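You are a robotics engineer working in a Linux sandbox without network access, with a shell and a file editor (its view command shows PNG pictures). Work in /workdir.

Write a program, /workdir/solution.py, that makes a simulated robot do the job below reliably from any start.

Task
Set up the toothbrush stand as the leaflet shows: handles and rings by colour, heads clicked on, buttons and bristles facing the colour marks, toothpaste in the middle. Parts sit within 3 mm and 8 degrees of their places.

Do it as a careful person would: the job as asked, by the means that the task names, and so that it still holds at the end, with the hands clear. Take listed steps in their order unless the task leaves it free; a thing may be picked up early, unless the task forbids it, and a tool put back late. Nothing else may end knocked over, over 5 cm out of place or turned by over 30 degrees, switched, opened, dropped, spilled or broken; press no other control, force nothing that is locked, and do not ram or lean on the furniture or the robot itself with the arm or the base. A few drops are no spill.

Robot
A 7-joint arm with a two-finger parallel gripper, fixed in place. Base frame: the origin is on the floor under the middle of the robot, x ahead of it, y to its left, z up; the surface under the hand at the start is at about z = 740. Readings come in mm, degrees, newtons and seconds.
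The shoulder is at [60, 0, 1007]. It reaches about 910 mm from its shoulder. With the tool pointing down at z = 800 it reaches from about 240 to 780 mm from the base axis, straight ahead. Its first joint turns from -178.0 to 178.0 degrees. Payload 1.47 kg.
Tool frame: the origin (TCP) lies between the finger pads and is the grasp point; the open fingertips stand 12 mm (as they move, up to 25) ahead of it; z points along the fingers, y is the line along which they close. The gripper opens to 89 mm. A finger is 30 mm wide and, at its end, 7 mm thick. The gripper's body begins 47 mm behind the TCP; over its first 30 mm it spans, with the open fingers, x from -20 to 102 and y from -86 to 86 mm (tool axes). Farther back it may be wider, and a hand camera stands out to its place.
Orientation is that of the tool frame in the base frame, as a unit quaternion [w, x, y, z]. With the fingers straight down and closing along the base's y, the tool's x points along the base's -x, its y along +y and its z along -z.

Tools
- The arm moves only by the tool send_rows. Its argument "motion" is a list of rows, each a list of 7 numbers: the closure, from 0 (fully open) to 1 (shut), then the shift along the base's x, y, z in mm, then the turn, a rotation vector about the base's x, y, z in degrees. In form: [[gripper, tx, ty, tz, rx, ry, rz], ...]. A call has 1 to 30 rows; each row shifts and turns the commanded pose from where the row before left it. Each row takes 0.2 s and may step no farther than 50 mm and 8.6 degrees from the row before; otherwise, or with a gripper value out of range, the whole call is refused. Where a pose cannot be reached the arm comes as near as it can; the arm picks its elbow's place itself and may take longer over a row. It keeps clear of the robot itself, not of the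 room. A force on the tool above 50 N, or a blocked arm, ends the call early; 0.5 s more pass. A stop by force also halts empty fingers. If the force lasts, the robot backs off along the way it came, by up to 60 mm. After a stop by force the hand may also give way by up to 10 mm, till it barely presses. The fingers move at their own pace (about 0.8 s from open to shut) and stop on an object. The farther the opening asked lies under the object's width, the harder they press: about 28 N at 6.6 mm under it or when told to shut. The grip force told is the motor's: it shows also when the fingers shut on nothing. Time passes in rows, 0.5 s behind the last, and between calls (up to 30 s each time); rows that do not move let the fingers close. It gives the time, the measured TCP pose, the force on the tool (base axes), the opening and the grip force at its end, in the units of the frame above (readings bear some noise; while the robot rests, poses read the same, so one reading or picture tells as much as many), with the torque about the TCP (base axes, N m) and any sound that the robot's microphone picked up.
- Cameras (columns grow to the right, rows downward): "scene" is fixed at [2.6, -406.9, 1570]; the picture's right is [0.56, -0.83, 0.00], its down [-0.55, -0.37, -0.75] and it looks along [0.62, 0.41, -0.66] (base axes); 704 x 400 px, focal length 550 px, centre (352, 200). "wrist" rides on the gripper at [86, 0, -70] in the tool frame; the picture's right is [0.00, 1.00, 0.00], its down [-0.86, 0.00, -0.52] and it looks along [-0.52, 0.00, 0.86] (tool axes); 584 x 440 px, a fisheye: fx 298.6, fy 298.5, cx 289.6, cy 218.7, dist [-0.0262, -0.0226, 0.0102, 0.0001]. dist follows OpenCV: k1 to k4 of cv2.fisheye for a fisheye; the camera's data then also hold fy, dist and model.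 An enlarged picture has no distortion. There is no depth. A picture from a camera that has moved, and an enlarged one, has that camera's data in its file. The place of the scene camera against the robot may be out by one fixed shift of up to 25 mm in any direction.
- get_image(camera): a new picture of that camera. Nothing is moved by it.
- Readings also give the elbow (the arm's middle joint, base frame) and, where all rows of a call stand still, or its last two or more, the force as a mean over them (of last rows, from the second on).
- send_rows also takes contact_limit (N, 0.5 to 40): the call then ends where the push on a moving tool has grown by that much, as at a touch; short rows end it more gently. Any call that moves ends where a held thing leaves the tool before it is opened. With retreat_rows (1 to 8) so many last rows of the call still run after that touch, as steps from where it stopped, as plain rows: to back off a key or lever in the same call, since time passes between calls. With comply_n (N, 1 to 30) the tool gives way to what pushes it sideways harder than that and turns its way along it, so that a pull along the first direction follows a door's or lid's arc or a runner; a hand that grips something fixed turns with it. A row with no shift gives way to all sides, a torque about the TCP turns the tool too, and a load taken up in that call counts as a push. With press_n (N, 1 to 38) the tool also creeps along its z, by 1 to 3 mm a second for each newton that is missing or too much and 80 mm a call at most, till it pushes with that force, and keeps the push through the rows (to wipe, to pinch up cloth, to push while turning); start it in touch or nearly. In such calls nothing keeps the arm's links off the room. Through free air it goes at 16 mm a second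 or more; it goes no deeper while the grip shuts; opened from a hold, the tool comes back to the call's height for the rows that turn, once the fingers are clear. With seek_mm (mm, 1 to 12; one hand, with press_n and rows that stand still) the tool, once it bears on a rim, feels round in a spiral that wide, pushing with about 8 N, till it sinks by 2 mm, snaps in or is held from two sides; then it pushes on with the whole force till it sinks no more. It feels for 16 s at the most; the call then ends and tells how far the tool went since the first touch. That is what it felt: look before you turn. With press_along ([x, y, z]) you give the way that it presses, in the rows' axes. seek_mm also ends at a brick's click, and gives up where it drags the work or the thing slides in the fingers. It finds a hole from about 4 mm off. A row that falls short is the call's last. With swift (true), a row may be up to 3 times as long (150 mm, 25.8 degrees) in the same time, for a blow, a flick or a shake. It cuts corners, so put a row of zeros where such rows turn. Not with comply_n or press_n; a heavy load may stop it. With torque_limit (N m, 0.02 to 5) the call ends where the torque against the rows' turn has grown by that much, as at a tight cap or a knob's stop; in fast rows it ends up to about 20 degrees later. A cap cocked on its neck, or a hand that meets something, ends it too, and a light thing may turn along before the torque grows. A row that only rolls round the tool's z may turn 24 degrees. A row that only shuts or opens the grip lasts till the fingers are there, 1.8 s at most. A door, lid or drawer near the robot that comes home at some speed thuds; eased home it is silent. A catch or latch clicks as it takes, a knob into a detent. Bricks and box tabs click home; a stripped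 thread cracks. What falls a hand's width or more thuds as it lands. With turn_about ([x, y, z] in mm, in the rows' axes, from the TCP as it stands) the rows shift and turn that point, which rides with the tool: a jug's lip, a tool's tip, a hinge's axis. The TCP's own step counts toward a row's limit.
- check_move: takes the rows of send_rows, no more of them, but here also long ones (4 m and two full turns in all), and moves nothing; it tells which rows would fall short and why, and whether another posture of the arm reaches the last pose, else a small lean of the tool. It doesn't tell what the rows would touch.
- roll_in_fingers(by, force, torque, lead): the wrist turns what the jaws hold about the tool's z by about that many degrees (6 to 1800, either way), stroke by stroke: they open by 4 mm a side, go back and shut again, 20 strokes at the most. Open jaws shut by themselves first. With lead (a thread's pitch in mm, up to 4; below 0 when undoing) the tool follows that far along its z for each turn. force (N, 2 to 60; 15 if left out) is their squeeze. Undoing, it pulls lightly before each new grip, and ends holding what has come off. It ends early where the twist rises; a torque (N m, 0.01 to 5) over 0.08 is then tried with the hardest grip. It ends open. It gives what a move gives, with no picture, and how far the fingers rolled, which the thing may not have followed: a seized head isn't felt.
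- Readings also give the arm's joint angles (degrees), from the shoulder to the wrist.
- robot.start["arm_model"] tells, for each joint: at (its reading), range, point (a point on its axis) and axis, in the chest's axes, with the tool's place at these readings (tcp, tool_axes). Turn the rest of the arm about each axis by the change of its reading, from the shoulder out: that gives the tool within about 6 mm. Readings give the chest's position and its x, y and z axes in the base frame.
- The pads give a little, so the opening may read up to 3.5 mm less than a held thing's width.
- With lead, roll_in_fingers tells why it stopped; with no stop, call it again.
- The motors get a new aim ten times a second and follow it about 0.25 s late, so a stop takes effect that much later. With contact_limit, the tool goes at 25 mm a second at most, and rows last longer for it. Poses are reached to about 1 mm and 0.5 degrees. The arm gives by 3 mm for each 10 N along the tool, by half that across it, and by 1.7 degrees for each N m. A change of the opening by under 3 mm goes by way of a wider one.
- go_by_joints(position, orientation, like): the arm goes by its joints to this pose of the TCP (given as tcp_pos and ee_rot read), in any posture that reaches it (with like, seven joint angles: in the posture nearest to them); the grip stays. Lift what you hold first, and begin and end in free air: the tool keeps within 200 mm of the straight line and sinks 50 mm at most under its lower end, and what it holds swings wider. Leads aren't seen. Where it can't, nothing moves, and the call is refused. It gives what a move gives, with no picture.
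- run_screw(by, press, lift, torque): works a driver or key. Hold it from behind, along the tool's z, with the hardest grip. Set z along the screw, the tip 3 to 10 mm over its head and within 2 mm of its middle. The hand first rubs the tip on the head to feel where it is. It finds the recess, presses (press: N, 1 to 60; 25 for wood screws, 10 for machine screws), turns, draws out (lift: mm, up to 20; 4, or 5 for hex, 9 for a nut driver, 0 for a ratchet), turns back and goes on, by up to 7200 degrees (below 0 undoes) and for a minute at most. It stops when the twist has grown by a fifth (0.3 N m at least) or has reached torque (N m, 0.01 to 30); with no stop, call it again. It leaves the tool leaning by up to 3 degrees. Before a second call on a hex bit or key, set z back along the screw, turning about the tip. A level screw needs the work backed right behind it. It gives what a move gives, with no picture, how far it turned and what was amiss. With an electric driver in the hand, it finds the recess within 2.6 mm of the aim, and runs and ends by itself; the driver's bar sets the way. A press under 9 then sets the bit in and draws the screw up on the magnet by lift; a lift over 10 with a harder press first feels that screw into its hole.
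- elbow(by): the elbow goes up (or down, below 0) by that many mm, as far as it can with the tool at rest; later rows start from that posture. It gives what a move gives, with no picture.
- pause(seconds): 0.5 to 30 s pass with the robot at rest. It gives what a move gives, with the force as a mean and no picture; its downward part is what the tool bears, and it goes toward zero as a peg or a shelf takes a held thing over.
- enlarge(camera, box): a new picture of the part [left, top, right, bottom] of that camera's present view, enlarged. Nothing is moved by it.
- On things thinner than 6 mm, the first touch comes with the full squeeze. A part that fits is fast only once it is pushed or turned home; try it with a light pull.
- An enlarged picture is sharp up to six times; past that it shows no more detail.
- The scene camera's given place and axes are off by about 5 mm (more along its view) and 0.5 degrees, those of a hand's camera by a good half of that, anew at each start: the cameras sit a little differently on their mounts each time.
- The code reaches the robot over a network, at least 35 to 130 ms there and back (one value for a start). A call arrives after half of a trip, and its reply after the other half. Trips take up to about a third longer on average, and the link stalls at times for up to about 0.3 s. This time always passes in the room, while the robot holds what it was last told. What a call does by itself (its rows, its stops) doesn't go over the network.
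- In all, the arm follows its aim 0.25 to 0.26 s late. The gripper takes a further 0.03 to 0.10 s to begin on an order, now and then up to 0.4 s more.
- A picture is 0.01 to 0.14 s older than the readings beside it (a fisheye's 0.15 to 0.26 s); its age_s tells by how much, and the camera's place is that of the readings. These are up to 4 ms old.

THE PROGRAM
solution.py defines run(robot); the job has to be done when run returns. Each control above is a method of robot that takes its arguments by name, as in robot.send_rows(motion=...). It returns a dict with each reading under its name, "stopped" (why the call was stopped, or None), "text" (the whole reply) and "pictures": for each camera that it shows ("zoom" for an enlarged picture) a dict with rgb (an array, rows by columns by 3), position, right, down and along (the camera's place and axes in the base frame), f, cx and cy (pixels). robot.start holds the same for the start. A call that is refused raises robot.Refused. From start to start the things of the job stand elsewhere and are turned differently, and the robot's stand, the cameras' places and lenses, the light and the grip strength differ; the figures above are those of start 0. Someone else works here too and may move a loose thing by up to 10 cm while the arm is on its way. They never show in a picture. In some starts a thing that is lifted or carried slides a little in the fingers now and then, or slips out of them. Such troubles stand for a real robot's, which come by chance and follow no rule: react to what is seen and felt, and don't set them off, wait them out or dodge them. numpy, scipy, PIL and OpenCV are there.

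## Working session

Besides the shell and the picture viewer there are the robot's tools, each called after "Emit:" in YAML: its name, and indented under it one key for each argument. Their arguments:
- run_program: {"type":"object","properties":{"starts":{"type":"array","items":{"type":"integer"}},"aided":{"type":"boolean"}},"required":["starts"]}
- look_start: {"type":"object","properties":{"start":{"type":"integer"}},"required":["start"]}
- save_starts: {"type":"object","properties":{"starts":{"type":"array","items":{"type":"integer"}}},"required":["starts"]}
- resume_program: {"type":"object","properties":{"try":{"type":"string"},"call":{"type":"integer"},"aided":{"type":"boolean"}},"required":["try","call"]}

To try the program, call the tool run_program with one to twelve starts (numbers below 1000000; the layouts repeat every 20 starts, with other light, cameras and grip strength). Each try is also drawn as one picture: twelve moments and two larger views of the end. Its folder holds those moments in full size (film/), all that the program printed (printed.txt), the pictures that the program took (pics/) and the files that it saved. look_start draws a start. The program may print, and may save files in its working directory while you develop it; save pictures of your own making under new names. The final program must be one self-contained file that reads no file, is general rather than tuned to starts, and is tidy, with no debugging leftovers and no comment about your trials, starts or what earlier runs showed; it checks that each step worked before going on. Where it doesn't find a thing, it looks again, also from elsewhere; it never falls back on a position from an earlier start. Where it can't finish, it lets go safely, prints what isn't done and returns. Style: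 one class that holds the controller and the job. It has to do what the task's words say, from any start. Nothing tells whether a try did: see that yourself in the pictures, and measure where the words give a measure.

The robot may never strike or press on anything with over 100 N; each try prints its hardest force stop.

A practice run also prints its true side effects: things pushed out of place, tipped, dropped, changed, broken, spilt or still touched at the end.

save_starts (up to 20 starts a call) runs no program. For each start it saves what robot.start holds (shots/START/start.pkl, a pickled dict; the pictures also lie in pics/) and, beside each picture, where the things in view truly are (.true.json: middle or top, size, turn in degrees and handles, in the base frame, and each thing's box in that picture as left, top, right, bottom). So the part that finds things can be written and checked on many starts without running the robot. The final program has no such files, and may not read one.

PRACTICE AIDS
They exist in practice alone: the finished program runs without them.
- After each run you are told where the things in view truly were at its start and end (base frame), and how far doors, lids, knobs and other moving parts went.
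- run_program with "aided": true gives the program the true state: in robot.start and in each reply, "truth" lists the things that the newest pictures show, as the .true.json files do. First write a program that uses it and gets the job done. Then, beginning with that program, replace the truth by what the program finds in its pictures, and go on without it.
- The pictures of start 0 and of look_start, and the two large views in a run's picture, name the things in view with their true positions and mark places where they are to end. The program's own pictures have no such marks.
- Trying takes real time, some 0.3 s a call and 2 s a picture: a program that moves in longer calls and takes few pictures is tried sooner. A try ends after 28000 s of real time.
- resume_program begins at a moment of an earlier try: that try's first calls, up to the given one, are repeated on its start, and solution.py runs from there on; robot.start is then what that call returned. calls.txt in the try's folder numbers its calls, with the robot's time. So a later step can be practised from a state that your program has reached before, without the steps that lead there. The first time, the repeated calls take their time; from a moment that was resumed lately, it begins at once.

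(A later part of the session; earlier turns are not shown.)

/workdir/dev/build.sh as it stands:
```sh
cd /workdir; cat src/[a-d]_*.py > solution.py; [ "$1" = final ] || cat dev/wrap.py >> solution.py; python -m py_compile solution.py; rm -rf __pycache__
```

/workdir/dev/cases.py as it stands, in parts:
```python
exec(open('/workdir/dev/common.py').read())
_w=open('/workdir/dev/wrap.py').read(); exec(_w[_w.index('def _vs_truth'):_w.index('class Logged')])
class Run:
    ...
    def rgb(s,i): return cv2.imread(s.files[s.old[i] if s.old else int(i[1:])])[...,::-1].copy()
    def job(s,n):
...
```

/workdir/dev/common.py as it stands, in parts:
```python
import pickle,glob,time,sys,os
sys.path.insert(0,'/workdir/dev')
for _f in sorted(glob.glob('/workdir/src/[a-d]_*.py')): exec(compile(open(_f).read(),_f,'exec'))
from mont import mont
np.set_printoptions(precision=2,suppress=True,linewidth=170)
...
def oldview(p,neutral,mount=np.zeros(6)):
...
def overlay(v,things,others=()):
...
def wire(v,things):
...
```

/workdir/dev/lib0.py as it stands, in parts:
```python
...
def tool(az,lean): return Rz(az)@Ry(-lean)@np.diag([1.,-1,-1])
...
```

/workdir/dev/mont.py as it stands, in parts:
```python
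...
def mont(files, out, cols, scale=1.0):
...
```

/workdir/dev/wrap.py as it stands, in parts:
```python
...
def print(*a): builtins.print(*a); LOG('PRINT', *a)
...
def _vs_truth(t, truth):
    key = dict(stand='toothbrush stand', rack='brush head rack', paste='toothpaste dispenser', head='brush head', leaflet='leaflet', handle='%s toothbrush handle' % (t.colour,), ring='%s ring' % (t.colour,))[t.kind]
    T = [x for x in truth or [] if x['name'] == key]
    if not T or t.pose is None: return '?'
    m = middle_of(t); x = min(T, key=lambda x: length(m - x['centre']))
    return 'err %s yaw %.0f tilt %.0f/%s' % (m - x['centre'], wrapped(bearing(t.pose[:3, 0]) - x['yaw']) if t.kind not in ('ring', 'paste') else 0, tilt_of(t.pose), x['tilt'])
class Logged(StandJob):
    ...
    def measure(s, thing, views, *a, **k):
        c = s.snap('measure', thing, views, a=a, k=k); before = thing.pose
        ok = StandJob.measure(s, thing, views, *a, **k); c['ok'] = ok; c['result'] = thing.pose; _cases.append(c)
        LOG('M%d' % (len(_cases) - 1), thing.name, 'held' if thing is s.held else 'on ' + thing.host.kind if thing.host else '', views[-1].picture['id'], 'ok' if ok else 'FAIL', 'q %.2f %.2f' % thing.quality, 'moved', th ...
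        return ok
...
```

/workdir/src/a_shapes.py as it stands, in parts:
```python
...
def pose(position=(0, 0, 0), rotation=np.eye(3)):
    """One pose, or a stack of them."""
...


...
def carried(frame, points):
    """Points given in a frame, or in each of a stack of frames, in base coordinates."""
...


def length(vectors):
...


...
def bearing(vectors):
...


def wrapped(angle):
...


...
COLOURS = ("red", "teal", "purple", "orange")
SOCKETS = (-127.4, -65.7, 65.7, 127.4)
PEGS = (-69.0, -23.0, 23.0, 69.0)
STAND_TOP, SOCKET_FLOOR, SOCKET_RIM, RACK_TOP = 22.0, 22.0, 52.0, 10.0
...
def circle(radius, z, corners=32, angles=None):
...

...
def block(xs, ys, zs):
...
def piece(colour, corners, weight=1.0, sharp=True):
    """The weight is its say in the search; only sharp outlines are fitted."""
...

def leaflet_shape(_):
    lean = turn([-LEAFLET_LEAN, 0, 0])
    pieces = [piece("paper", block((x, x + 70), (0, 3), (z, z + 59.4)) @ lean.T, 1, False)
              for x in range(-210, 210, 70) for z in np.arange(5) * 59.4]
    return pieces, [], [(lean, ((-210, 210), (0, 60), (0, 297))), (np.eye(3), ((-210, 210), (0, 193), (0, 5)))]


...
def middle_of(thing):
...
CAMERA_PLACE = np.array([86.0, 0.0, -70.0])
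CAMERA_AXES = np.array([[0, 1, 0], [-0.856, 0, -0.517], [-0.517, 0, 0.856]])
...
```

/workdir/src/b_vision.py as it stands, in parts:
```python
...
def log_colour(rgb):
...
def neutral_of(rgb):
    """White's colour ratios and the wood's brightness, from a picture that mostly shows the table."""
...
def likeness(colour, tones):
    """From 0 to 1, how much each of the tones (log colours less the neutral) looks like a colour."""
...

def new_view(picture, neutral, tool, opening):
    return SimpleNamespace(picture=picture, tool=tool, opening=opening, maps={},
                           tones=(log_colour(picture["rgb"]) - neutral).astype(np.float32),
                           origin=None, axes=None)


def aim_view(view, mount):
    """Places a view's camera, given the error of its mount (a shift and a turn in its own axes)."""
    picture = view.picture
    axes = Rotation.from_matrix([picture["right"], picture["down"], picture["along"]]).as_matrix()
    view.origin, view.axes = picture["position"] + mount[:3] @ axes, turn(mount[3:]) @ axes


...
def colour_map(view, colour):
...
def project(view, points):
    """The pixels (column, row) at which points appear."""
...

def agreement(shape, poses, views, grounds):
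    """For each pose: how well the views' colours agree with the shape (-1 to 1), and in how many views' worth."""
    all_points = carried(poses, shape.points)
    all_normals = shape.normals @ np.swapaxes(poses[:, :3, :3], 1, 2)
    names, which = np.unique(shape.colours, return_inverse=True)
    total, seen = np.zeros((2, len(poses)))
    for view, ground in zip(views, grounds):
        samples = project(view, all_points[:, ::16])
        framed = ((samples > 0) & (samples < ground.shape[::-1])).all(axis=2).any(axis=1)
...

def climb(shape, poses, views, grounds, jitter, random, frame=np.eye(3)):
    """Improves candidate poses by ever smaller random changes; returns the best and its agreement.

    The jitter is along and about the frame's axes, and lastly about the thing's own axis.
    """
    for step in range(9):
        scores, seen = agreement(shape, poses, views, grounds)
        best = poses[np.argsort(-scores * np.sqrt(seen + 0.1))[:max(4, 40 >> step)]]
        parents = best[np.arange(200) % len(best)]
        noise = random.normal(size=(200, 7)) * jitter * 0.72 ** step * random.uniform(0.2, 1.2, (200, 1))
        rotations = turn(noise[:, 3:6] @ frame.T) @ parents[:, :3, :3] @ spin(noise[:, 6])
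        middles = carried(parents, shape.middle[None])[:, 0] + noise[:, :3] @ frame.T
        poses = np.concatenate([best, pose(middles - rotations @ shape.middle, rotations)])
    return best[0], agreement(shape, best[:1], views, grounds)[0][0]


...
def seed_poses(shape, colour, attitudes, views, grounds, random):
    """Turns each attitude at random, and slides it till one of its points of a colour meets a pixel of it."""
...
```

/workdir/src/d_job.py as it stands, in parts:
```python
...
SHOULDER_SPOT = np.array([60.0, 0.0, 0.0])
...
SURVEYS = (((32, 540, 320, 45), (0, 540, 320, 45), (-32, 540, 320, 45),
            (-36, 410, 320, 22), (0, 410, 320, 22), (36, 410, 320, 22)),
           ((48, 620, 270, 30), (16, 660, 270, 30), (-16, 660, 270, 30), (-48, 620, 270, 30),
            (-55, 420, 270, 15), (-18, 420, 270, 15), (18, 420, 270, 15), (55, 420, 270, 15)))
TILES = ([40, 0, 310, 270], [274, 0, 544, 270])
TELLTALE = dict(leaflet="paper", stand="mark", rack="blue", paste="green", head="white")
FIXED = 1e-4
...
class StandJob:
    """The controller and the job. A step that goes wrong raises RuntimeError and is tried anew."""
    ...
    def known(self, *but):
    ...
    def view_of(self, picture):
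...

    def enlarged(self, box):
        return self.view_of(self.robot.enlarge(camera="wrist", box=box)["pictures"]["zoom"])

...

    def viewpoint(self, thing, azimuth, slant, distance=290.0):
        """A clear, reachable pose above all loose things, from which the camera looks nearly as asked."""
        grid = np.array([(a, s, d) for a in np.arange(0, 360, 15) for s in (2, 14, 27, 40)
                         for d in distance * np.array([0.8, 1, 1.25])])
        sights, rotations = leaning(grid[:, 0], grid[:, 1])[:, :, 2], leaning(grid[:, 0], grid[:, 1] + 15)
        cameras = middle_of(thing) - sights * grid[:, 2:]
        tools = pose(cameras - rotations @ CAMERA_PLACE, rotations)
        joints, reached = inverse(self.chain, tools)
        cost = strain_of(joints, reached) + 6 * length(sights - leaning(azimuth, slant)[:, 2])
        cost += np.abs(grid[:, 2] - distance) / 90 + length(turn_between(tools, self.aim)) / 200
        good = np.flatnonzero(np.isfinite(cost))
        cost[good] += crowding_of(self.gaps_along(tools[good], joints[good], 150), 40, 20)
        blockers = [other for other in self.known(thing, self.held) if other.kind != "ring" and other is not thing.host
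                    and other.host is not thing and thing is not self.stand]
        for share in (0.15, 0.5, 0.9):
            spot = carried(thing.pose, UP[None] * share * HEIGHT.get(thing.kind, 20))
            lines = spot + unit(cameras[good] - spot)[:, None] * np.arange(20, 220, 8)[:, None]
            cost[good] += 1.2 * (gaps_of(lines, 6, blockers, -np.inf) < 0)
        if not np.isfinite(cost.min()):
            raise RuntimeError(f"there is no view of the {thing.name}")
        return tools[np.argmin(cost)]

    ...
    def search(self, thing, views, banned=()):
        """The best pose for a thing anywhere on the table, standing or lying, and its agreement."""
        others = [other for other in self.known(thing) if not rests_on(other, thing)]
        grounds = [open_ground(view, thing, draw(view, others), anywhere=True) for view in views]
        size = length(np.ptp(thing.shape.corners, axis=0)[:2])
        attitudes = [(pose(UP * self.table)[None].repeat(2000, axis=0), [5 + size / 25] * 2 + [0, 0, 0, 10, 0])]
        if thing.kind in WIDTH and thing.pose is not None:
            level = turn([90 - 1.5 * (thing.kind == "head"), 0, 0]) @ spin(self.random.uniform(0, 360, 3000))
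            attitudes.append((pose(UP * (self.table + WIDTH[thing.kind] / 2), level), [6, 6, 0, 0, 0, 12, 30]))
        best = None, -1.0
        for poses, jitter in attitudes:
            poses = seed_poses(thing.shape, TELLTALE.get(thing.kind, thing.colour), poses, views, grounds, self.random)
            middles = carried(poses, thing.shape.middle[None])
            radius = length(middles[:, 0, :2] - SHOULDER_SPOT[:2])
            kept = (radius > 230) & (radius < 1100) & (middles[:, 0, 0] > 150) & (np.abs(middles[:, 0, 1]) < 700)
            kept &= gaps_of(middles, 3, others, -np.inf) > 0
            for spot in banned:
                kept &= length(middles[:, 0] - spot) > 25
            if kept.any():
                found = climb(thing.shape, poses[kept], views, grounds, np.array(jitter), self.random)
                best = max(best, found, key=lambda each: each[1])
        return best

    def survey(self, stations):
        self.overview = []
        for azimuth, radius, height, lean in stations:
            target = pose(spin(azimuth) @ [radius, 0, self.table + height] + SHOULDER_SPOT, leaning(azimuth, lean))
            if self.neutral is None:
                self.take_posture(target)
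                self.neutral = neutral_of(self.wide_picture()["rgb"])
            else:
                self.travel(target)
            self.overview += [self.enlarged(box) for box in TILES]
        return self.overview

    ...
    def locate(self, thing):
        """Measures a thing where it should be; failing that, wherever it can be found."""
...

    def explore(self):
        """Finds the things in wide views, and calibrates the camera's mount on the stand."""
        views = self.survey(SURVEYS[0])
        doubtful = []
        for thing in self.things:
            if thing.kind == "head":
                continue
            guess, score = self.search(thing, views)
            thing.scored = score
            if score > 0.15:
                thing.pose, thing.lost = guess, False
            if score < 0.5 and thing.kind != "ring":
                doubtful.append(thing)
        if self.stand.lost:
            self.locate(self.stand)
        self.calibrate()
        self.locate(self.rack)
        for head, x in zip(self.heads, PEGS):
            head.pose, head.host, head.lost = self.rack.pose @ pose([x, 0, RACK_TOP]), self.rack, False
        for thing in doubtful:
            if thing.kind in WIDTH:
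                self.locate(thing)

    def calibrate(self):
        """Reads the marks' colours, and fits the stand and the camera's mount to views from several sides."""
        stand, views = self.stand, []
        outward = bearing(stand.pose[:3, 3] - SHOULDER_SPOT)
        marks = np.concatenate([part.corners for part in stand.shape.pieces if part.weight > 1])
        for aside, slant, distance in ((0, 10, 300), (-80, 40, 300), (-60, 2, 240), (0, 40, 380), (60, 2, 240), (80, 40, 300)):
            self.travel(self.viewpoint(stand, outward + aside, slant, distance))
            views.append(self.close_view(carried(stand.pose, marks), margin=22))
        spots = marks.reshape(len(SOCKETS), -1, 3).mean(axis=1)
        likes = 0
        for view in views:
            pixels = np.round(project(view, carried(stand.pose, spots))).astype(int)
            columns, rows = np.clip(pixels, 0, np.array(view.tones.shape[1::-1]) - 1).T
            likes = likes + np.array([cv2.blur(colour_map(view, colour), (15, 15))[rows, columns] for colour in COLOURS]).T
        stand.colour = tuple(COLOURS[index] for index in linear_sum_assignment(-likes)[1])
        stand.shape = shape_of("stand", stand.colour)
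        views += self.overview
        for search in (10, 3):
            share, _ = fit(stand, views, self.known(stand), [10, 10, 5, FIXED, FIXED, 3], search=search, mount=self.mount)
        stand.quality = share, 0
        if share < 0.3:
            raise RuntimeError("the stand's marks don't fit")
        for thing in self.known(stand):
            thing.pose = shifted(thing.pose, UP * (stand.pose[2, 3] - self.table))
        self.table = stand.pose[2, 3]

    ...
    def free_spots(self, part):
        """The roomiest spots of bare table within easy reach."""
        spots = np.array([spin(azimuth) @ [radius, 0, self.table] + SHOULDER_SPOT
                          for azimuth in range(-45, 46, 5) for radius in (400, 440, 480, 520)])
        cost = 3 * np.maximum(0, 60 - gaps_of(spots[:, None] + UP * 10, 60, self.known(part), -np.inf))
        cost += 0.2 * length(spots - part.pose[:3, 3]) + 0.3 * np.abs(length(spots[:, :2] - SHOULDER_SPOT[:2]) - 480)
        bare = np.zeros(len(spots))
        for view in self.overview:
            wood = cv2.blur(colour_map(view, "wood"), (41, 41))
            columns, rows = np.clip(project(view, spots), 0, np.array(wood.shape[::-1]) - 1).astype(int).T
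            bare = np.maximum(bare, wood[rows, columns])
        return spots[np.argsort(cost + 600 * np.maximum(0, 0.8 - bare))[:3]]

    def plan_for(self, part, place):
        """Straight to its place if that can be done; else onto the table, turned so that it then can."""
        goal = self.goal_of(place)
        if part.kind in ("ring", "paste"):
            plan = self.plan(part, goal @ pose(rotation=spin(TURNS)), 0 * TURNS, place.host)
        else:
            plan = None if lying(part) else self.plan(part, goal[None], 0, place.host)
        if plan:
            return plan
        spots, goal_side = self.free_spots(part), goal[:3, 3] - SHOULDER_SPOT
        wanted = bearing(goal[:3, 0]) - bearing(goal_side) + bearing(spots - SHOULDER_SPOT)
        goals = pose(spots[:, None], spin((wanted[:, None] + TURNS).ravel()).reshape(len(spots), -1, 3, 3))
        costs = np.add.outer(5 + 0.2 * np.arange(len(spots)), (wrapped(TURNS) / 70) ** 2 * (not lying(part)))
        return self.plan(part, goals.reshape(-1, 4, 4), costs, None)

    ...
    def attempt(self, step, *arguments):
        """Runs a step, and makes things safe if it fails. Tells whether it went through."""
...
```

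View /workdir/view/a.png

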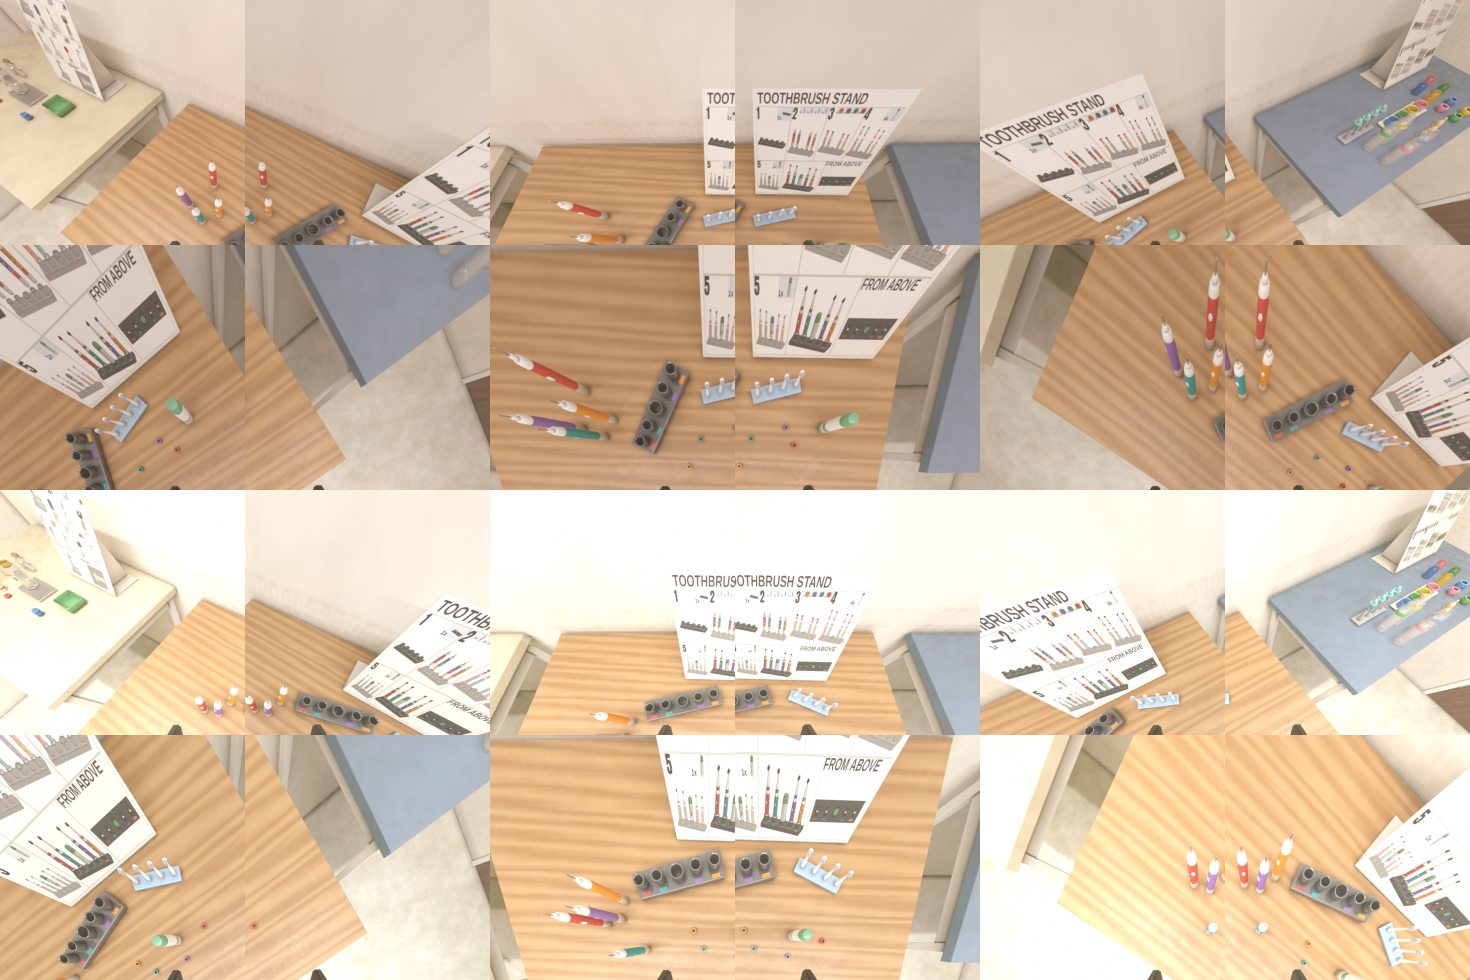

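```bash
cd /workdir; cat > /tmp/v.py <<'E'
exec(open('/workdir/dev/cases.py').read())
for d in ('012_start0','012_start25'):
    R=Run(d); j,t,V,c=R.job(0)
    T={x['name']:x for v in V for x in v.picture['truth'] or []}
    for k,v in enumerate(V):
        p=v.picture
        if k<2: print(p['f'],p['cx'],p['cy'],p['along'],v.tool[:3,:3]@CAMERA_AXES[2])
        # wood: table points
        g=np.array([(x,y,740) for x in range(350,950,20) for y in range(-450,550,20)],float)
        u=project(v,g); ok=((u>5)&(u<578)).all(1)&((g-v.origin)@v.axes[2]>50); u=u[ok].astype(int); w=v.tones[u[:,1],u[:,0]]
        w=w[np.abs(wrapped(bearing(w)+60))<25]
        s=length(w[:,:2]); out='%d wood n%d h%.0f s %s b %s'%(k,len(w),np.median(bearing(w)),np.percentile(s,[5,50,95]),np.percentile(w[:,2],[5,50,95]))
        for n,z in (('orange toothbrush handle',-20),('orange ring',0)):
            u=project(v,np.array(T[n]['centre'])+[0,0,z]).astype(int)
            if (u>12).all() and (u<570).all():
                w=v.tones[u[1]-8:u[1]+9,u[0]-8:u[0]+9].reshape(-1,3); s=length(w[:,:2]); w=w[s>np.percentile(s,80)].mean(0)
                out+=' | %s h%.0f s%.2f b%.2f'%(n[-6:],bearing(w),length(w[:2]),w[2])
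        print(out)
E
python /tmp/v.py
```

```text
244.6 524.4 524.4 [ 0.2   0.13 -0.97] [ 0.2   0.13 -0.97]
0 wood n254 h-52 s [0.19 0.31 0.35] b [-0.09  0.06  0.16] | handle h-61 s0.78 b0.15
244.2 60.2 523.4 [ 0.2   0.13 -0.97] [ 0.2   0.13 -0.97]
1 wood n465 h-53 s [0.04 0.32 0.36] b [-0.59 -0.03  0.04] | handle h-61 s0.78 b0.08
2 wood n447 h-53 s [0.06 0.32 0.37] b [-0.45  0.02  0.09] | handle h-59 s0.82 b0.03
3 wood n332 h-53 s [0.07 0.31 0.35] b [-0.39 -0.04  0.03]
4 wood n389 h-53 s [0.05 0.31 0.35] b [-0.57 -0.02  0.05]
5 wood n170 h-52 s [0.23 0.31 0.34] b [-0.07  0.04  0.11]
6 wood n899 h-53 s [0.07 0.31 0.35] b [-0.61 -0.04  0.03]
7 wood n229 h-51 s [0.2  0.27 0.34] b [-0.03  0.04  0.11]
8 wood n820 h-52 s [0.1  0.29 0.36] b [-0.4   0.    0.08] | handle h-61 s0.82 b0.02 | e ring h-48 s0.40 b-0.13
9 wood n672 h-52 s [0.08 0.28 0.35] b [-0.21  0.04  0.1 ]
10 wood n297 h-51 s [0.2  0.26 0.35] b [-0.15 -0.02  0.04] | handle h-62 s0.83 b0.04
11 wood n933 h-53 s [0.05 0.31 0.36] b [-0.48  0.02  0.08] | handle h-62 s0.82 b0.11 | e ring h-53 s0.55 b-0.13
244.6 524.4 524.4 [ 0.21  0.13 -0.97] [ 0.21  0.13 -0.97]
0 wood n256 h-56 s [0.19 0.3  0.35] b [-0.02  0.07  0.07] | handle h-68 s0.75 b0.07
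244.2 60.2 523.4 [ 0.21  0.13 -0.97] [ 0.21  0.13 -0.97]
1 wood n473 h-53 s [0.03 0.32 0.36] b [-0.71 -0.1  -0.03] | handle h-61 s0.80 b0.01
2 wood n461 h-53 s [0.04 0.31 0.36] b [-0.57  0.02  0.07] | handle h-60 s0.82 b0.05
3 wood n357 h-53 s [0.05 0.31 0.35] b [-0.56 -0.03  0.05]
4 wood n407 h-53 s [0.06 0.31 0.35] b [-0.62 -0.05  0.02]
5 wood n176 h-53 s [0.23 0.3  0.34] b [-0.    0.05  0.07]
6 wood n930 h-53 s [0.06 0.31 0.35] b [-0.63 -0.07  0.01] | e ring h-59 s0.77 b-0.31
7 wood n226 h-51 s [0.21 0.27 0.34] b [-0.06  0.    0.06]
8 wood n822 h-53 s [0.06 0.29 0.35] b [-0.45  0.02  0.07] | handle h-61 s0.83 b0.04 | e ring h-59 s0.54 b-0.17
9 wood n696 h-52 s [0.07 0.28 0.35] b [-0.45  0.01  0.07] | e ring h-59 s0.54 b-0.19
10 wood n289 h-63 s [0.17 0.24 0.34] b [0.04 0.07 0.07]
11 wood n955 h-55 s [0.06 0.29 0.35] b [-0.47  0.07  0.07] | handle h-67 s0.78 b0.07 | e ring h-63 s0.64 b-0.11
```

```bash
cd /workdir; cat > /tmp/v.py <<'E'
exec(open('/workdir/dev/cases.py').read())
ims=[]
for d in ('012_start0','012_start25'):
    R=Run(d); j,t,V,c=R.job(0); t.pose=c['result'][0]
    for v in V[:6]:
        im=wire(v,[t]); m=colour_map(v,'paper'); im[...,0]=im[...,0]*(1-m); ims.append(im)
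for n in (21,24,28,30,33,36):
    j,t,V,c=R.job(n); ims.append(wire(V[-1],j.known(t)+([t] if c['what']=='measure' else [])))
mont(ims,'/workdir/view/a.png',6,.42)
E
python /tmp/v.py
```

```text
(no output)
```

View /workdir/view/a.png

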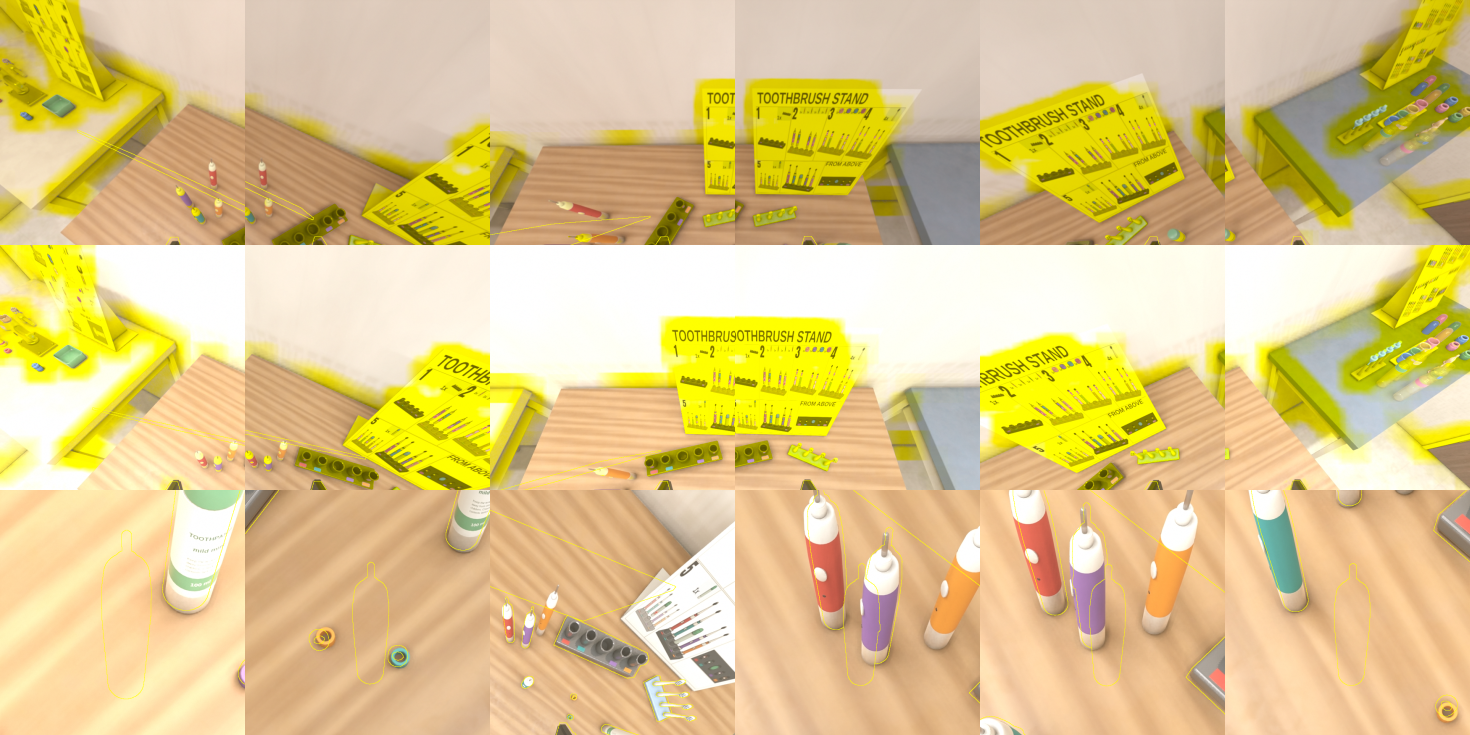

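```bash
cd /workdir; cat > /tmp/v.py <<'E'
exec(open('/workdir/dev/cases.py').read())
R=Run('012_start25')
for n in range(12,43):
    j,t,V,c=R.job(n)
    if c['what']!='view': continue
    v=V[-1]; rgb=v.picture['rgb'].reshape(-1,3); w=v.tones.reshape(-1,3)
    m=(np.abs(wrapped(bearing(w)+65))<35)&(length(w[:,:2])>.08)
    o=np.argsort(w[m,2]+w[m,1]*0+rgb[m,1]/100)
    print(n,v.picture['id'],'f%.0f'%v.picture['f'],'%.2f'%m.mean(),*['| %s h%.0f s%.2f'%(rgb[m][o[int(q*len(o))]],bearing(w[m][o[int(q*len(o))]]),length(w[m][o[int(q*len(o))],:2])) for q in (.2,.5,.9)],'white',np.percentile(rgb,99.5,axis=0), 'slant %.0f'%(180-np.degrees(np.arccos(v.axes[2,2]))))
E
python /tmp/v.py
```

```text
12 P13 f422 0.77 | [222 176 127] h-53 s0.34 | [247 198 142] h-55 s0.34 | [255 220 172] h-58 s0.23 white [255. 255. 255.] slant 2
13 P14 f434 0.79 | [224 176 125] h-53 s0.36 | [250 202 153] h-50 s0.30 | [255 226 185] h-57 s0.18 white [255. 255. 255.] slant 14
14 P15 f434 0.79 | [195 155 111] h-54 s0.35 | [217 179 144] h-45 s0.24 | [236 199 157] h-52 s0.24 white [255. 255. 248.] slant 14
15 P16 f561 0.75 | [213 169 122] h-53 s0.34 | [228 182 133] h-53 s0.33 | [239 199 151] h-55 s0.28 white [255. 255. 255.] slant 11
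16 P17 f494 0.79 | [212 167 121] h-52 s0.34 | [235 193 155] h-45 s0.24 | [255 214 170] h-50 s0.24 white [255. 255. 252.] slant 14
17 P18 f710 0.81 | [218 175 135] h-47 s0.29 | [248 199 147] h-52 s0.32 | [255 220 176] h-55 s0.21 white [255. 255. 254.] slant 24
18 P19 f832 0.74 | [229 185 139] h-51 s0.30 | [241 196 151] h-49 s0.28 | [254 212 167] h-50 s0.25 white [255. 255. 255.] slant 2
20 P20 f1143 0.90 | [254 215 158] h-61 s0.29 | [255 222 165] h-65 s0.27 | [255 239 177] h-80 s0.25 white [255. 255. 255.] slant 11
23 P23 f824 0.97 | [212 170 125] h-53 s0.32 | [220 176 130] h-52 s0.32 | [233 192 144] h-54 s0.29 white [247. 235. 219.] slant 11
26 P36 f770 0.96 | [205 161 116] h-52 s0.35 | [213 173 133] h-49 s0.28 | [223 187 151] h-47 s0.22 white [239. 207. 180.] slant 14
29 P37 f820 0.88 | [216 174 127] h-54 s0.32 | [230 186 140] h-51 s0.30 | [246 203 153] h-54 s0.29 white [255. 255. 255.] slant 11
32 P38 f818 0.85 | [223 180 134] h-52 s0.31 | [239 192 145] h-50 s0.30 | [253 211 166] h-50 s0.25 white [255. 255. 255.] slant 11
35 P55 f815 0.93 | [233 187 143] h-48 s0.29 | [242 199 158] h-47 s0.25 | [255 215 168] h-53 s0.25 white [255. 255. 254.] slant 11
38 P56 f816 0.92 | [233 187 139] h-52 s0.31 | [240 198 150] h-53 s0.28 | [254 215 173] h-50 s0.22 white [255. 227. 200.] slant 11
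41 P57 f815 0.93 | [240 191 139] h-53 s0.33 | [249 203 151] h-54 s0.30 | [254 220 176] h-55 s0.21 white [255. 255. 254.] slant 11
```

```bash
cd /workdir; cat > dev/ed.py <<'E'
A='/workdir/src/a_shapes.py'; B='/workdir/src/b_vision.py'; C='/workdir/src/c_plans.py'; D='/workdir/src/d_job.py'; W='/workdir/dev/wrap.py'
def sub(f,a,b,n=1):
    s=open(f).read(); assert s.count(a)>=1,(f,a); open(f,'w').write(s.replace(a,b) if n==0 else s.replace(a,b,n))
def span(f,a,z,b):
    s=open(f).read(); i=s.index(a); k=s.index(z,i+1); open(f,'w').write(s[:i]+b+s[k:])
E
python - <<'E'
exec(open('/workdir/dev/ed.py').read())
span(B,'def new_view(','def aim_view','''def new_view(picture, neutral, tool, opening):
    """The exposure changes from picture to picture, so brightness is taken against the wood in each."""
    tones = (log_colour(picture["rgb"]) - neutral).astype(np.float32)
    wood = tones[::6, ::6, 2][likeness("wood", tones[::6, ::6]) > 0.5]
    if len(wood) > 600:
        tones[..., 2] -= np.median(wood)
    return SimpleNamespace(picture=picture, tool=tool, opening=opening, tones=tones, maps={}, origin=None, axes=None)


''')
span(B,'def agreement(','def climb','''def sampled(image, pixels):
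    """An image's values at the nearest pixels, or at its border."""
    columns = np.clip(pixels[..., 0] + 0.5, 0, image.shape[1] - 1).astype(int)
    return image[np.clip(pixels[..., 1] + 0.5, 0, image.shape[0] - 1).astype(int), columns]


def wood_round(spots, radius, views):
    """How much of a level circle round each spot shows as bare wood in some view."""
    points = spots[:, None] + circle(radius, 0, 12)
    return np.max([sampled(np.pad(colour_map(view, "wood"), 1), project(view, points) + 1) for view in views],
                  axis=0).mean(axis=1)


def agreement(shape, poses, views, grounds):
    """For each pose: how well the views' colours agree with the shape (up to 1), and in how many views' worth.

    The shape's colours should show within its outline, and should not go on just outside it.
    """
    all_points = carried(poses, shape.points)
    all_normals = shape.normals @ np.swapaxes(poses[:, :3, :3], 1, 2)
    total, seen = np.zeros((2, len(poses)))
    for view, ground in zip(views, grounds):
        framed = sampled(ground, project(view, all_points[:, ::10])).any(axis=1)
        points, normals = all_points[framed], all_normals[framed]
        distance = length(view.origin - points)
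        facing = np.sum(normals * (view.origin - points), axis=-1) / distance
        inside, rim = np.where(facing > 0.25, facing, 0), np.abs(facing) <= 0.25
        pixels = project(view, points + normals * (rim * (1.5 + 2 * distance / view.picture["f"]))[..., None])
        like, wood, shown = np.zeros(facing.shape), sampled(colour_map(view, "wood"), pixels), sampled(ground, pixels)
        for colour in set(shape.colours):
            like[:, shape.colours == colour] = sampled(colour_map(view, colour), pixels[:, shape.colours == colour])
        inside = inside * shown / (inside.sum(axis=1, keepdims=True) + 5)
        spill = np.sum(like * rim * shown, axis=1, keepdims=True) / (np.sum(rim * shown, axis=1, keepdims=True) + 3)
        total[framed] += np.sum(inside * (like - (1 - like) * (0.4 + 0.6 * wood) - 0.8 * spill), axis=1)
        seen[framed] += inside.sum(axis=1)
    return total / (seen + 0.2), seen


''')
sub(D,'TILES = ([40, 0, 310, 270], [274, 0, 544, 270])\nTELLTALE = dict(leaflet="paper", stand="mark", ','TELLTALE = dict(leaflet="paper", ')
span(D,'    def enlarged(','    def viewpoint','''    def enlarged(self, middle, half):
        """An enlarged picture of a square of sights, given as their slopes against the camera's axis."""
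        lens, steps = self.robot.start["pictures"]["wrist"], np.linspace(-half, half, 9)
        sights = np.stack(np.meshgrid(middle[0] + steps, middle[1] + steps, [1.0]), axis=-1)[:, :, 0]
        pixels = project(SimpleNamespace(picture=lens, origin=np.zeros(3), axes=np.eye(3)), sights)
        box = [pixels[:, 0, 0].max(), pixels[0, :, 1].max(), pixels[:, -1, 0].min(), pixels[-1, :, 1].min()]
        box = np.clip(box, 0, lens["rgb"].shape[1::-1] * 2).tolist()
        return self.view_of(self.robot.enlarge(camera="wrist", box=box)["pictures"]["zoom"])

    def broad_views(self):
        return [self.enlarged((across, -0.3), 0.5) for across in (-0.44, 0.44)]

    def close_view(self, points, margin=14.0):
        """An enlarged picture that takes in the points."""
        local = (carried(np.linalg.inv(self.tool), points) - CAMERA_PLACE) @ CAMERA_AXES.T
        slopes = np.clip(local[:, :2] / np.maximum(local[:, 2:], 30), -0.85, 0.85)
        half = np.clip(np.ptp(slopes, axis=0).max() / 2 + margin / max(local[:, 2].min(), 60), 0.16, 0.9)
        return self.enlarged((slopes.min(axis=0) + slopes.max(axis=0)) / 2, half)

''')
sub(D,'[self.enlarged(box) for box in TILES]','self.broad_views()',0)
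sub(D,'''            poses = seed_poses(thing.shape, TELLTALE.get(thing.kind, thing.colour), poses, views, grounds, self.random)
            middles = carried(poses, thing.shape.middle[None])
            radius = length(middles[:, 0, :2] - SHOULDER_SPOT[:2])
            kept = (radius > 230) & (radius < 1100) & (middles[:, 0, 0] > 150) & (np.abs(middles[:, 0, 1]) < 700)
''','''            poses = seed_poses(thing.shape, colour, poses, views, grounds, self.random)
            middles = carried(poses, thing.shape.middle[None])
            radius = length(middles[:, 0, :2] - SHOULDER_SPOT[:2])
            kept = (radius > 230) & (radius < 1100) & (wood_round(poses[:, :3, 3], 40 + size / 4, views) > 0.25)
''')
sub(D,'''        best = None, -1.0
''','''        colour = thing.colour[0] if thing is self.stand else TELLTALE.get(thing.kind, thing.colour)
        best = None, -1.0
''')
span(D,'        bare = np.zeros(len(spots))','    def plan_for','''        bare = np.minimum(*[wood_round(spots, radius, self.overview) for radius in (20, 45)])
        return spots[np.argsort(cost + 600 * np.maximum(0, 0.8 - bare))[:3]]

''')
span(D,'        likes = 0\n','        stand.colour = tuple','''        patches = carried(stand.pose, marks.reshape(len(SOCKETS), -1, 3).mean(axis=1))[:, None] + circle(4, 0, 8)
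        likes = sum(np.array([sampled(colour_map(view, colour), project(view, patches)).mean(axis=1)
                              for colour in COLOURS]).T for view in views)
''')
sub(D,'''        spots = marks.reshape(len(SOCKETS), -1, 3).mean(axis=1)
''','')
span(D,'    def explore(','    def calibrate','''    def explore(self):
        """Finds the things in broad views, and calibrates the camera's mount on the stand."""
        views, doubtful = self.survey(SURVEYS[0]), []
        for thing in self.things:
            thing.lost = True
        for thing in self.things:
            if thing.kind != "head":
                guess, score = self.search(thing, views)
                thing.pose, thing.lost = (guess, False) if score > 0.1 else (None, True)
                doubtful += [thing] * (score < 0.35 and thing.kind in ("handle", "paste"))
        self.locate(self.stand)
        self.calibrate()
        self.locate(self.rack)
        for head, x in zip(self.heads, PEGS):
            head.pose, head.host, head.lost = self.rack.pose @ pose([x, 0, RACK_TOP]), self.rack, False
        for thing in doubtful:
            self.attempt(self.locate, thing)

''')
sub(D,"doubtful += [thing] * (score < 0.35 and thing.kind in (\"handle\", \"paste\"))","if score < 0.35 and thing.kind in (\"handle\", \"paste\"):\n                    doubtful.append(thing)")
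E
cat > dev/t3.py <<'E'
exec(open('/workdir/dev/cases.py').read())
for d in sys.argv[1:]:
    R=Run(d); j,t,V,c=R.job(0); T=[x for v in V for x in v.picture['truth'] or []]; t0=time.time(); out=d
    for t in j.things:
        if t.kind=='head': continue
        g,s=j.search(t,V)
        if s>.1: t.pose,t.lost=g,False
        print(d,t.name,'%.2f'%s,_vs_truth(t,T),'%.1f'%(time.time()-t0))
E
export OMP_NUM_THREADS=1 OPENBLAS_NUM_THREADS=1; (python dev/t3.py 011_start0 012_start0 > /tmp/o1 &  python dev/t3.py 011_start25 012_start25 > /tmp/o2; wait); cat /tmp/o1 /tmp/o2
```

```text
011_start0 leaflet 0.92 err [-28.28   2.99  -1.13] yaw 2 tilt 0/0 2.7
011_start0 stand 0.47 err [-6.27  0.8  -0.  ] yaw 0 tilt 0/0 6.1
011_start0 red handle 0.86 err [-5.49 -1.47 -0.3 ] yaw -26 tilt 0/0 8.3
011_start0 teal handle 0.78 err [-5.05 -1.2  -0.3 ] yaw -28 tilt 0/0 11.0
011_start0 purple handle 0.79 err [-6.05 -2.73 -0.3 ] yaw 82 tilt 0/0 13.7
011_start0 orange handle 0.68 err [-5.23 -1.82 -0.3 ] yaw 23 tilt 0/0 16.9
011_start0 paste 0.79 err [-3.34  1.7   0.  ] yaw 0 tilt 0/0 19.9
011_start0 rack 0.64 err [-4.69 -0.32 -6.  ] yaw -179 tilt 0/0 22.5
011_start0 red ring 0.72 err [-2.7   0.49  0.5 ] yaw 0 tilt 0/0 25.2
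011_start0 teal ring 0.40 err [-4.31 -1.18  0.5 ] yaw 0 tilt 0/0 27.2
011_start0 purple ring 0.67 err [-3.    0.06  0.5 ] yaw 0 tilt 0/0 30.0
011_start0 orange ring -0.74 ? 32.0
012_start0 leaflet 0.91 err [-0.07  9.2  -1.13] yaw 14 tilt 0/0 3.8
012_start0 stand 0.47 err [-7.35  0.16  0.  ] yaw -0 tilt 0/0 8.6
012_start0 red handle 0.91 err [-4.91 -1.71 -0.3 ] yaw -29 tilt 0/0 12.7
012_start0 teal handle 0.86 err [-3.86 -1.42 -0.3 ] yaw -19 tilt 0/0 16.0
012_start0 purple handle 0.84 err [-5.12 -1.08 -0.3 ] yaw -42 tilt 0/0 19.0
012_start0 orange handle 0.76 err [-4.09 -2.48 -0.3 ] yaw 8 tilt 0/0 22.5
012_start0 paste 0.75 err [-5.04  1.3   0.  ] yaw 0 tilt 0/0 25.6
012_start0 rack 0.69 err [-6.    0.66 -6.  ] yaw -178 tilt 0/0 29.1
012_start0 red ring 0.64 err [-3.21  1.18  0.5 ] yaw 0 tilt 0/0 31.0
012_start0 teal ring 0.50 err [-4.86 -0.5   0.5 ] yaw 0 tilt 0/0 33.2
012_start0 purple ring 0.69 err [-4.37  0.85  0.5 ] yaw 0 tilt 0/0 35.5
012_start0 orange ring -0.66 ? 36.9
011_start25 leaflet 0.91 err [57.48 31.99 -1.13] yaw 45 tilt 0/0 2.8
011_start25 stand 0.46 err [ 1.37 -0.45  0.  ] yaw -1 tilt 0/0 6.2
011_start25 red handle 0.69 err [ 0.71 -1.08 -0.3 ] yaw -4 tilt 0/0 9.1
011_start25 teal handle 0.71 err [ 1.09  0.19 -0.3 ] yaw -120 tilt 0/0 11.4
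011_start25 purple handle 0.82 err [ 1.29  0.27 -0.3 ] yaw -114 tilt 0/0 14.3
011_start25 orange handle 0.73 err [ 2.84 -0.05 -0.3 ] yaw -110 tilt 0/0 17.6
011_start25 paste 0.61 err [1.56 1.4  0.  ] yaw 0 tilt 0/0 20.3
011_start25 rack 0.51 err [-0.08  0.17 -6.  ] yaw -180 tilt 0/0 23.0
011_start25 red ring 0.43 err [ 1.5  -2.31  0.5 ] yaw 0 tilt 0/0 25.3
011_start25 teal ring 0.16 err [4.07 0.23 0.5 ] yaw 0 tilt 0/0 27.4
011_start25 purple ring 0.16 err [2.71 0.91 0.5 ] yaw 0 tilt 0/0 29.9
011_start25 orange ring -0.49 ? 32.3
012_start25 leaflet 0.86 err [10.22  8.24 -1.13] yaw 20 tilt 0/0 3.9
012_start25 stand 0.48 err [ 1.58 -0.63 -0.  ] yaw -1 tilt 0/0 9.0
012_start25 red handle 0.77 err [ 0.77 -0.99 -0.3 ] yaw 3 tilt 0/0 12.6
012_start25 teal handle 0.81 err [ 1.86 -0.38 -0.3 ] yaw -110 tilt 0/0 15.3
012_start25 purple handle 0.84 err [ 1.24  1.3  -0.3 ] yaw -22 tilt 0/0 18.5
012_start25 orange handle 0.75 err [ 2.41  0.76 -0.3 ] yaw -94 tilt 0/0 22.2
012_start25 paste 0.70 err [ 1.6  1.4 -0. ] yaw 0 tilt 0/0 24.8
012_start25 rack 0.55 err [ 2.52  0.51 -6.  ] yaw 2 tilt 0/0 27.8
012_start25 red ring 0.66 err [-0.31 -2.31  0.5 ] yaw 0 tilt 0/0 29.6
012_start25 teal ring 0.24 err [ 2.99 -1.26  0.5 ] yaw 0 tilt 0/0 31.7
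012_start25 purple ring 0.59 err [ 1.87 -1.82  0.5 ] yaw 0 tilt 0/0 33.3
012_start25 orange ring -0.17 ? 35.6
```

```bash
cd /workdir; python - <<'E'
exec(open('/workdir/dev/ed.py').read())
sub(A,'''    return pieces, [], [(lean, ((-210, 210), (0, 60), (0, 297))), (np.eye(3), ((-210, 210), (0, 193), (0, 5)))]''',
'''    pieces += [piece("wood", block((x, x + 70), (-12, -2), (0, 0.1)), 15, False) for x in range(-210, 210, 70)]
    return pieces, [], [(lean, ((-220, 220), (-6, 60), (0, 300))), (np.eye(3), ((-220, 220), (-6, 193), (0, 5)))]''')
sub(A,'''def leaflet_shape(_):
''','''def leaflet_shape(_):
    """The strip of bare table in front of it belongs to its look."""
''')
E
cat > dev/t4.py <<'E'
exec(open('/workdir/dev/cases.py').read())
for d in sys.argv[1:]:
    if d.startswith('009'):
        L=pickle.load(open('/workdir/runs/'+d+'/log.pkl','rb')); P=L if isinstance(L,list) else L['pics']
        j=StandJob(SimpleNamespace(start=pickle.load(open('/workdir/shots/0/start.pkl','rb'))))
        j.neutral=neutral_of(P[0]['rgb']); V=[oldview(p,j.neutral) for p in P]
    else:
        R=Run(d); j,t,V,c=R.job(0)
    T=[x for v in V for x in v.picture['truth'] or []]; t=j.leaflet
    for k in range(2):
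        g,s=j.search(t,V); t.pose=g
        print(d,t.name,'%.2f'%s,_vs_truth(t,T))
E
export OMP_NUM_THREADS=1 OPENBLAS_NUM_THREADS=1; (python dev/t4.py 011_start0 012_start0 009_start2{0,1,2,3,4} > /tmp/o1 2>&1 &  python dev/t4.py 011_start25 012_start25 009_start2{5,6,7,8,9} > /tmp/o2 2>&1; wait); cat /tmp/o1 /tmp/o2
```

```text
011_start0 leaflet 0.92 err [-290.69  635.03   -1.13] yaw -176 tilt 0/0
011_start0 leaflet 0.78 err [-304.15  -30.01   -1.13] yaw -176 tilt 0/0
012_start0 leaflet 0.89 err [-173.9   675.76   -1.13] yaw 169 tilt 0/0
012_start0 leaflet 0.79 err [-154.73  298.61   -1.13] yaw 167 tilt 0/0
009_start20 leaflet 0.91 err [-34.25 -22.22  -1.13] yaw -1 tilt 0/0
009_start20 leaflet 0.91 err [-34.07 -22.13  -1.13] yaw -1 tilt 0/0
009_start21 leaflet 0.94 ?
009_start21 leaflet 0.93 ?
009_start22 leaflet 0.94 ?
009_start22 leaflet 0.94 ?
009_start23 leaflet 0.89 ?
009_start23 leaflet 0.90 ?
009_start24 leaflet 0.87 ?
009_start24 leaflet 0.87 ?
011_start25 leaflet 0.78 err [-328.8   -90.11   -1.13] yaw 173 tilt 0/0
011_start25 leaflet 0.84 err [-349.28 -205.14   -1.13] yaw 166 tilt 0/0
012_start25 leaflet 0.89 err [-188.06  625.25   -1.13] yaw 170 tilt 0/0
012_start25 leaflet 0.89 err [-167.02  639.75   -1.13] yaw 168 tilt 0/0
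009_start25 leaflet 0.87 err [-177.5   393.11   -1.13] yaw 174 tilt 0/0
009_start25 leaflet 0.91 err [-34.27  17.33  -1.13] yaw 1 tilt 0/0
009_start26 leaflet 0.94 ?
009_start26 leaflet 0.94 ?
009_start27 leaflet 0.89 ?
009_start27 leaflet 0.92 ?
009_start28 leaflet 0.91 err [-163.26  704.92   -1.13] yaw -165 tilt 0/0
009_start28 leaflet 0.90 err [-134.44  640.85   -1.13] yaw -165 tilt 0/0
009_start29 leaflet 0.95 ?
009_start29 leaflet 0.95 ?
```

```bash
cd /workdir; python - <<'E'
exec(open('/workdir/dev/ed.py').read())
sub(B,'''        total[framed] += np.sum(inside * (like - (1 - like) * (0.4 + 0.6 * wood) - 0.8 * spill), axis=1)
''','''        votes = like * (shape.colours != "wood") - (1 - like) * (0.4 + 0.6 * wood) - 0.8 * spill
        total[framed] += np.sum(inside * votes, axis=1)
''')
sub(W,"    m = middle_of(t); x","    m = middle_of(t) if t.kind != 'leaflet' else (t.pose @ [0, 96.5, 133, 1])[:3]; x")
E
cat >> dev/t4.py <<'E'
    mont([wire(v,[t]) for v in V[1:3]],'/workdir/view/l_%s.png'%d,2,.4)
E
export OMP_NUM_THREADS=1 OPENBLAS_NUM_THREADS=1; (python dev/t4.py 011_start0 012_start0 009_start2{0,1,2,3,4} > /tmp/o1 2>&1 &  python dev/t4.py 011_start25 012_start25 009_start2{5,6,7,8,9} > /tmp/o2 2>&1; wait); cat /tmp/o1 /tmp/o2; python dev/mont.py view/a.png 3 1 view/l_009*
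```

```text
011_start0 leaflet 0.54 err [-5.2  21.15  0.  ] yaw -0 tilt 0/0
011_start0 leaflet 0.54 err [-6.02 21.15  0.  ] yaw 1 tilt 0/0
012_start0 leaflet 0.60 err [-3.39 -5.44  0.  ] yaw -0 tilt 0/0
012_start0 leaflet 0.59 err [-5.   15.01 -0.  ] yaw 1 tilt 0/0
009_start20 leaflet 0.61 err [ 1.3  14.41  0.  ] yaw -2 tilt 0/0
009_start20 leaflet 0.61 err [ 0.82 13.91  0.  ] yaw -2 tilt 0/0
009_start21 leaflet 0.56 ?
009_start21 leaflet 0.56 ?
009_start22 leaflet 0.57 ?
009_start22 leaflet 0.60 ?
009_start23 leaflet 0.58 ?
009_start23 leaflet 0.58 ?
009_start24 leaflet 0.58 ?
009_start24 leaflet 0.60 ?
011_start25 leaflet 0.53 err [ 0.75 24.58 -0.  ] yaw 2 tilt 0/0
011_start25 leaflet 0.54 err [-0.07 17.22  0.  ] yaw 0 tilt 0/0
012_start25 leaflet 0.58 err [ 2.5  -9.79  0.  ] yaw -0 tilt 0/0
012_start25 leaflet 0.56 err [-0.36 16.11  0.  ] yaw 1 tilt 0/0
009_start25 leaflet 0.63 err [  0.04 -32.95   0.  ] yaw -0 tilt 0/0
009_start25 leaflet 0.63 err [ -0.16 -15.82   0.  ] yaw 1 tilt 0/0
009_start26 leaflet 0.62 ?
009_start26 leaflet 0.60 ?
009_start27 leaflet 0.59 ?
009_start27 leaflet 0.58 ?
009_start28 leaflet 0.56 err [ 29.54 -22.28   0.  ] yaw -30 tilt 0/0
009_start28 leaflet 0.57 err [-1.22 -3.54  0.  ] yaw -1 tilt 0/0
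009_start29 leaflet 0.58 ?
009_start29 leaflet 0.59 ?
```

View /workdir/view/a.png

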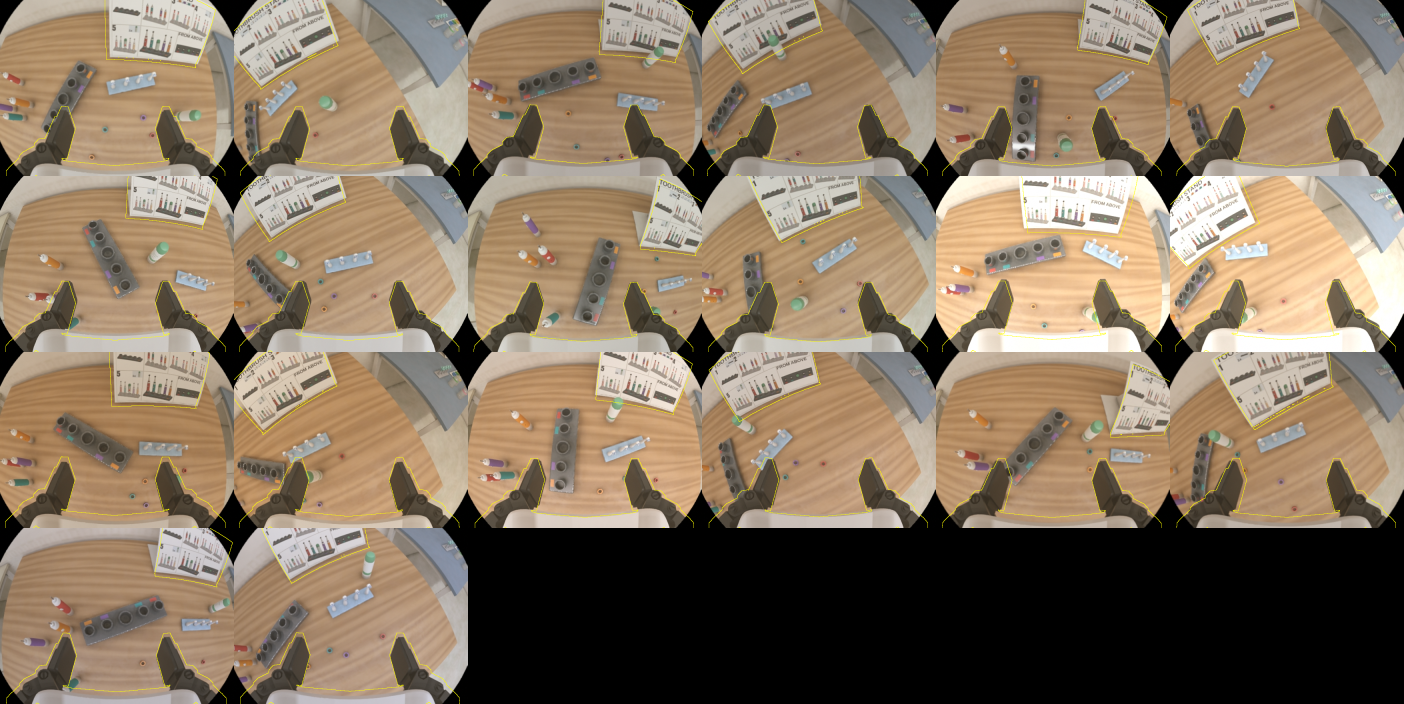

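```bash
cd /workdir; rm view/l_*; python - <<'E'
exec(open('/workdir/dev/ed.py').read())
sub(A,'(-220, 220)','(-230, 230)',0)
sub(W,"views[-1].picture['id'], 'ok'","views[-1].picture['id'], 'f%.0f' % views[-1].picture['f'], 'ok'")
E
sh dev/build.sh
```

```text
(no output)
```

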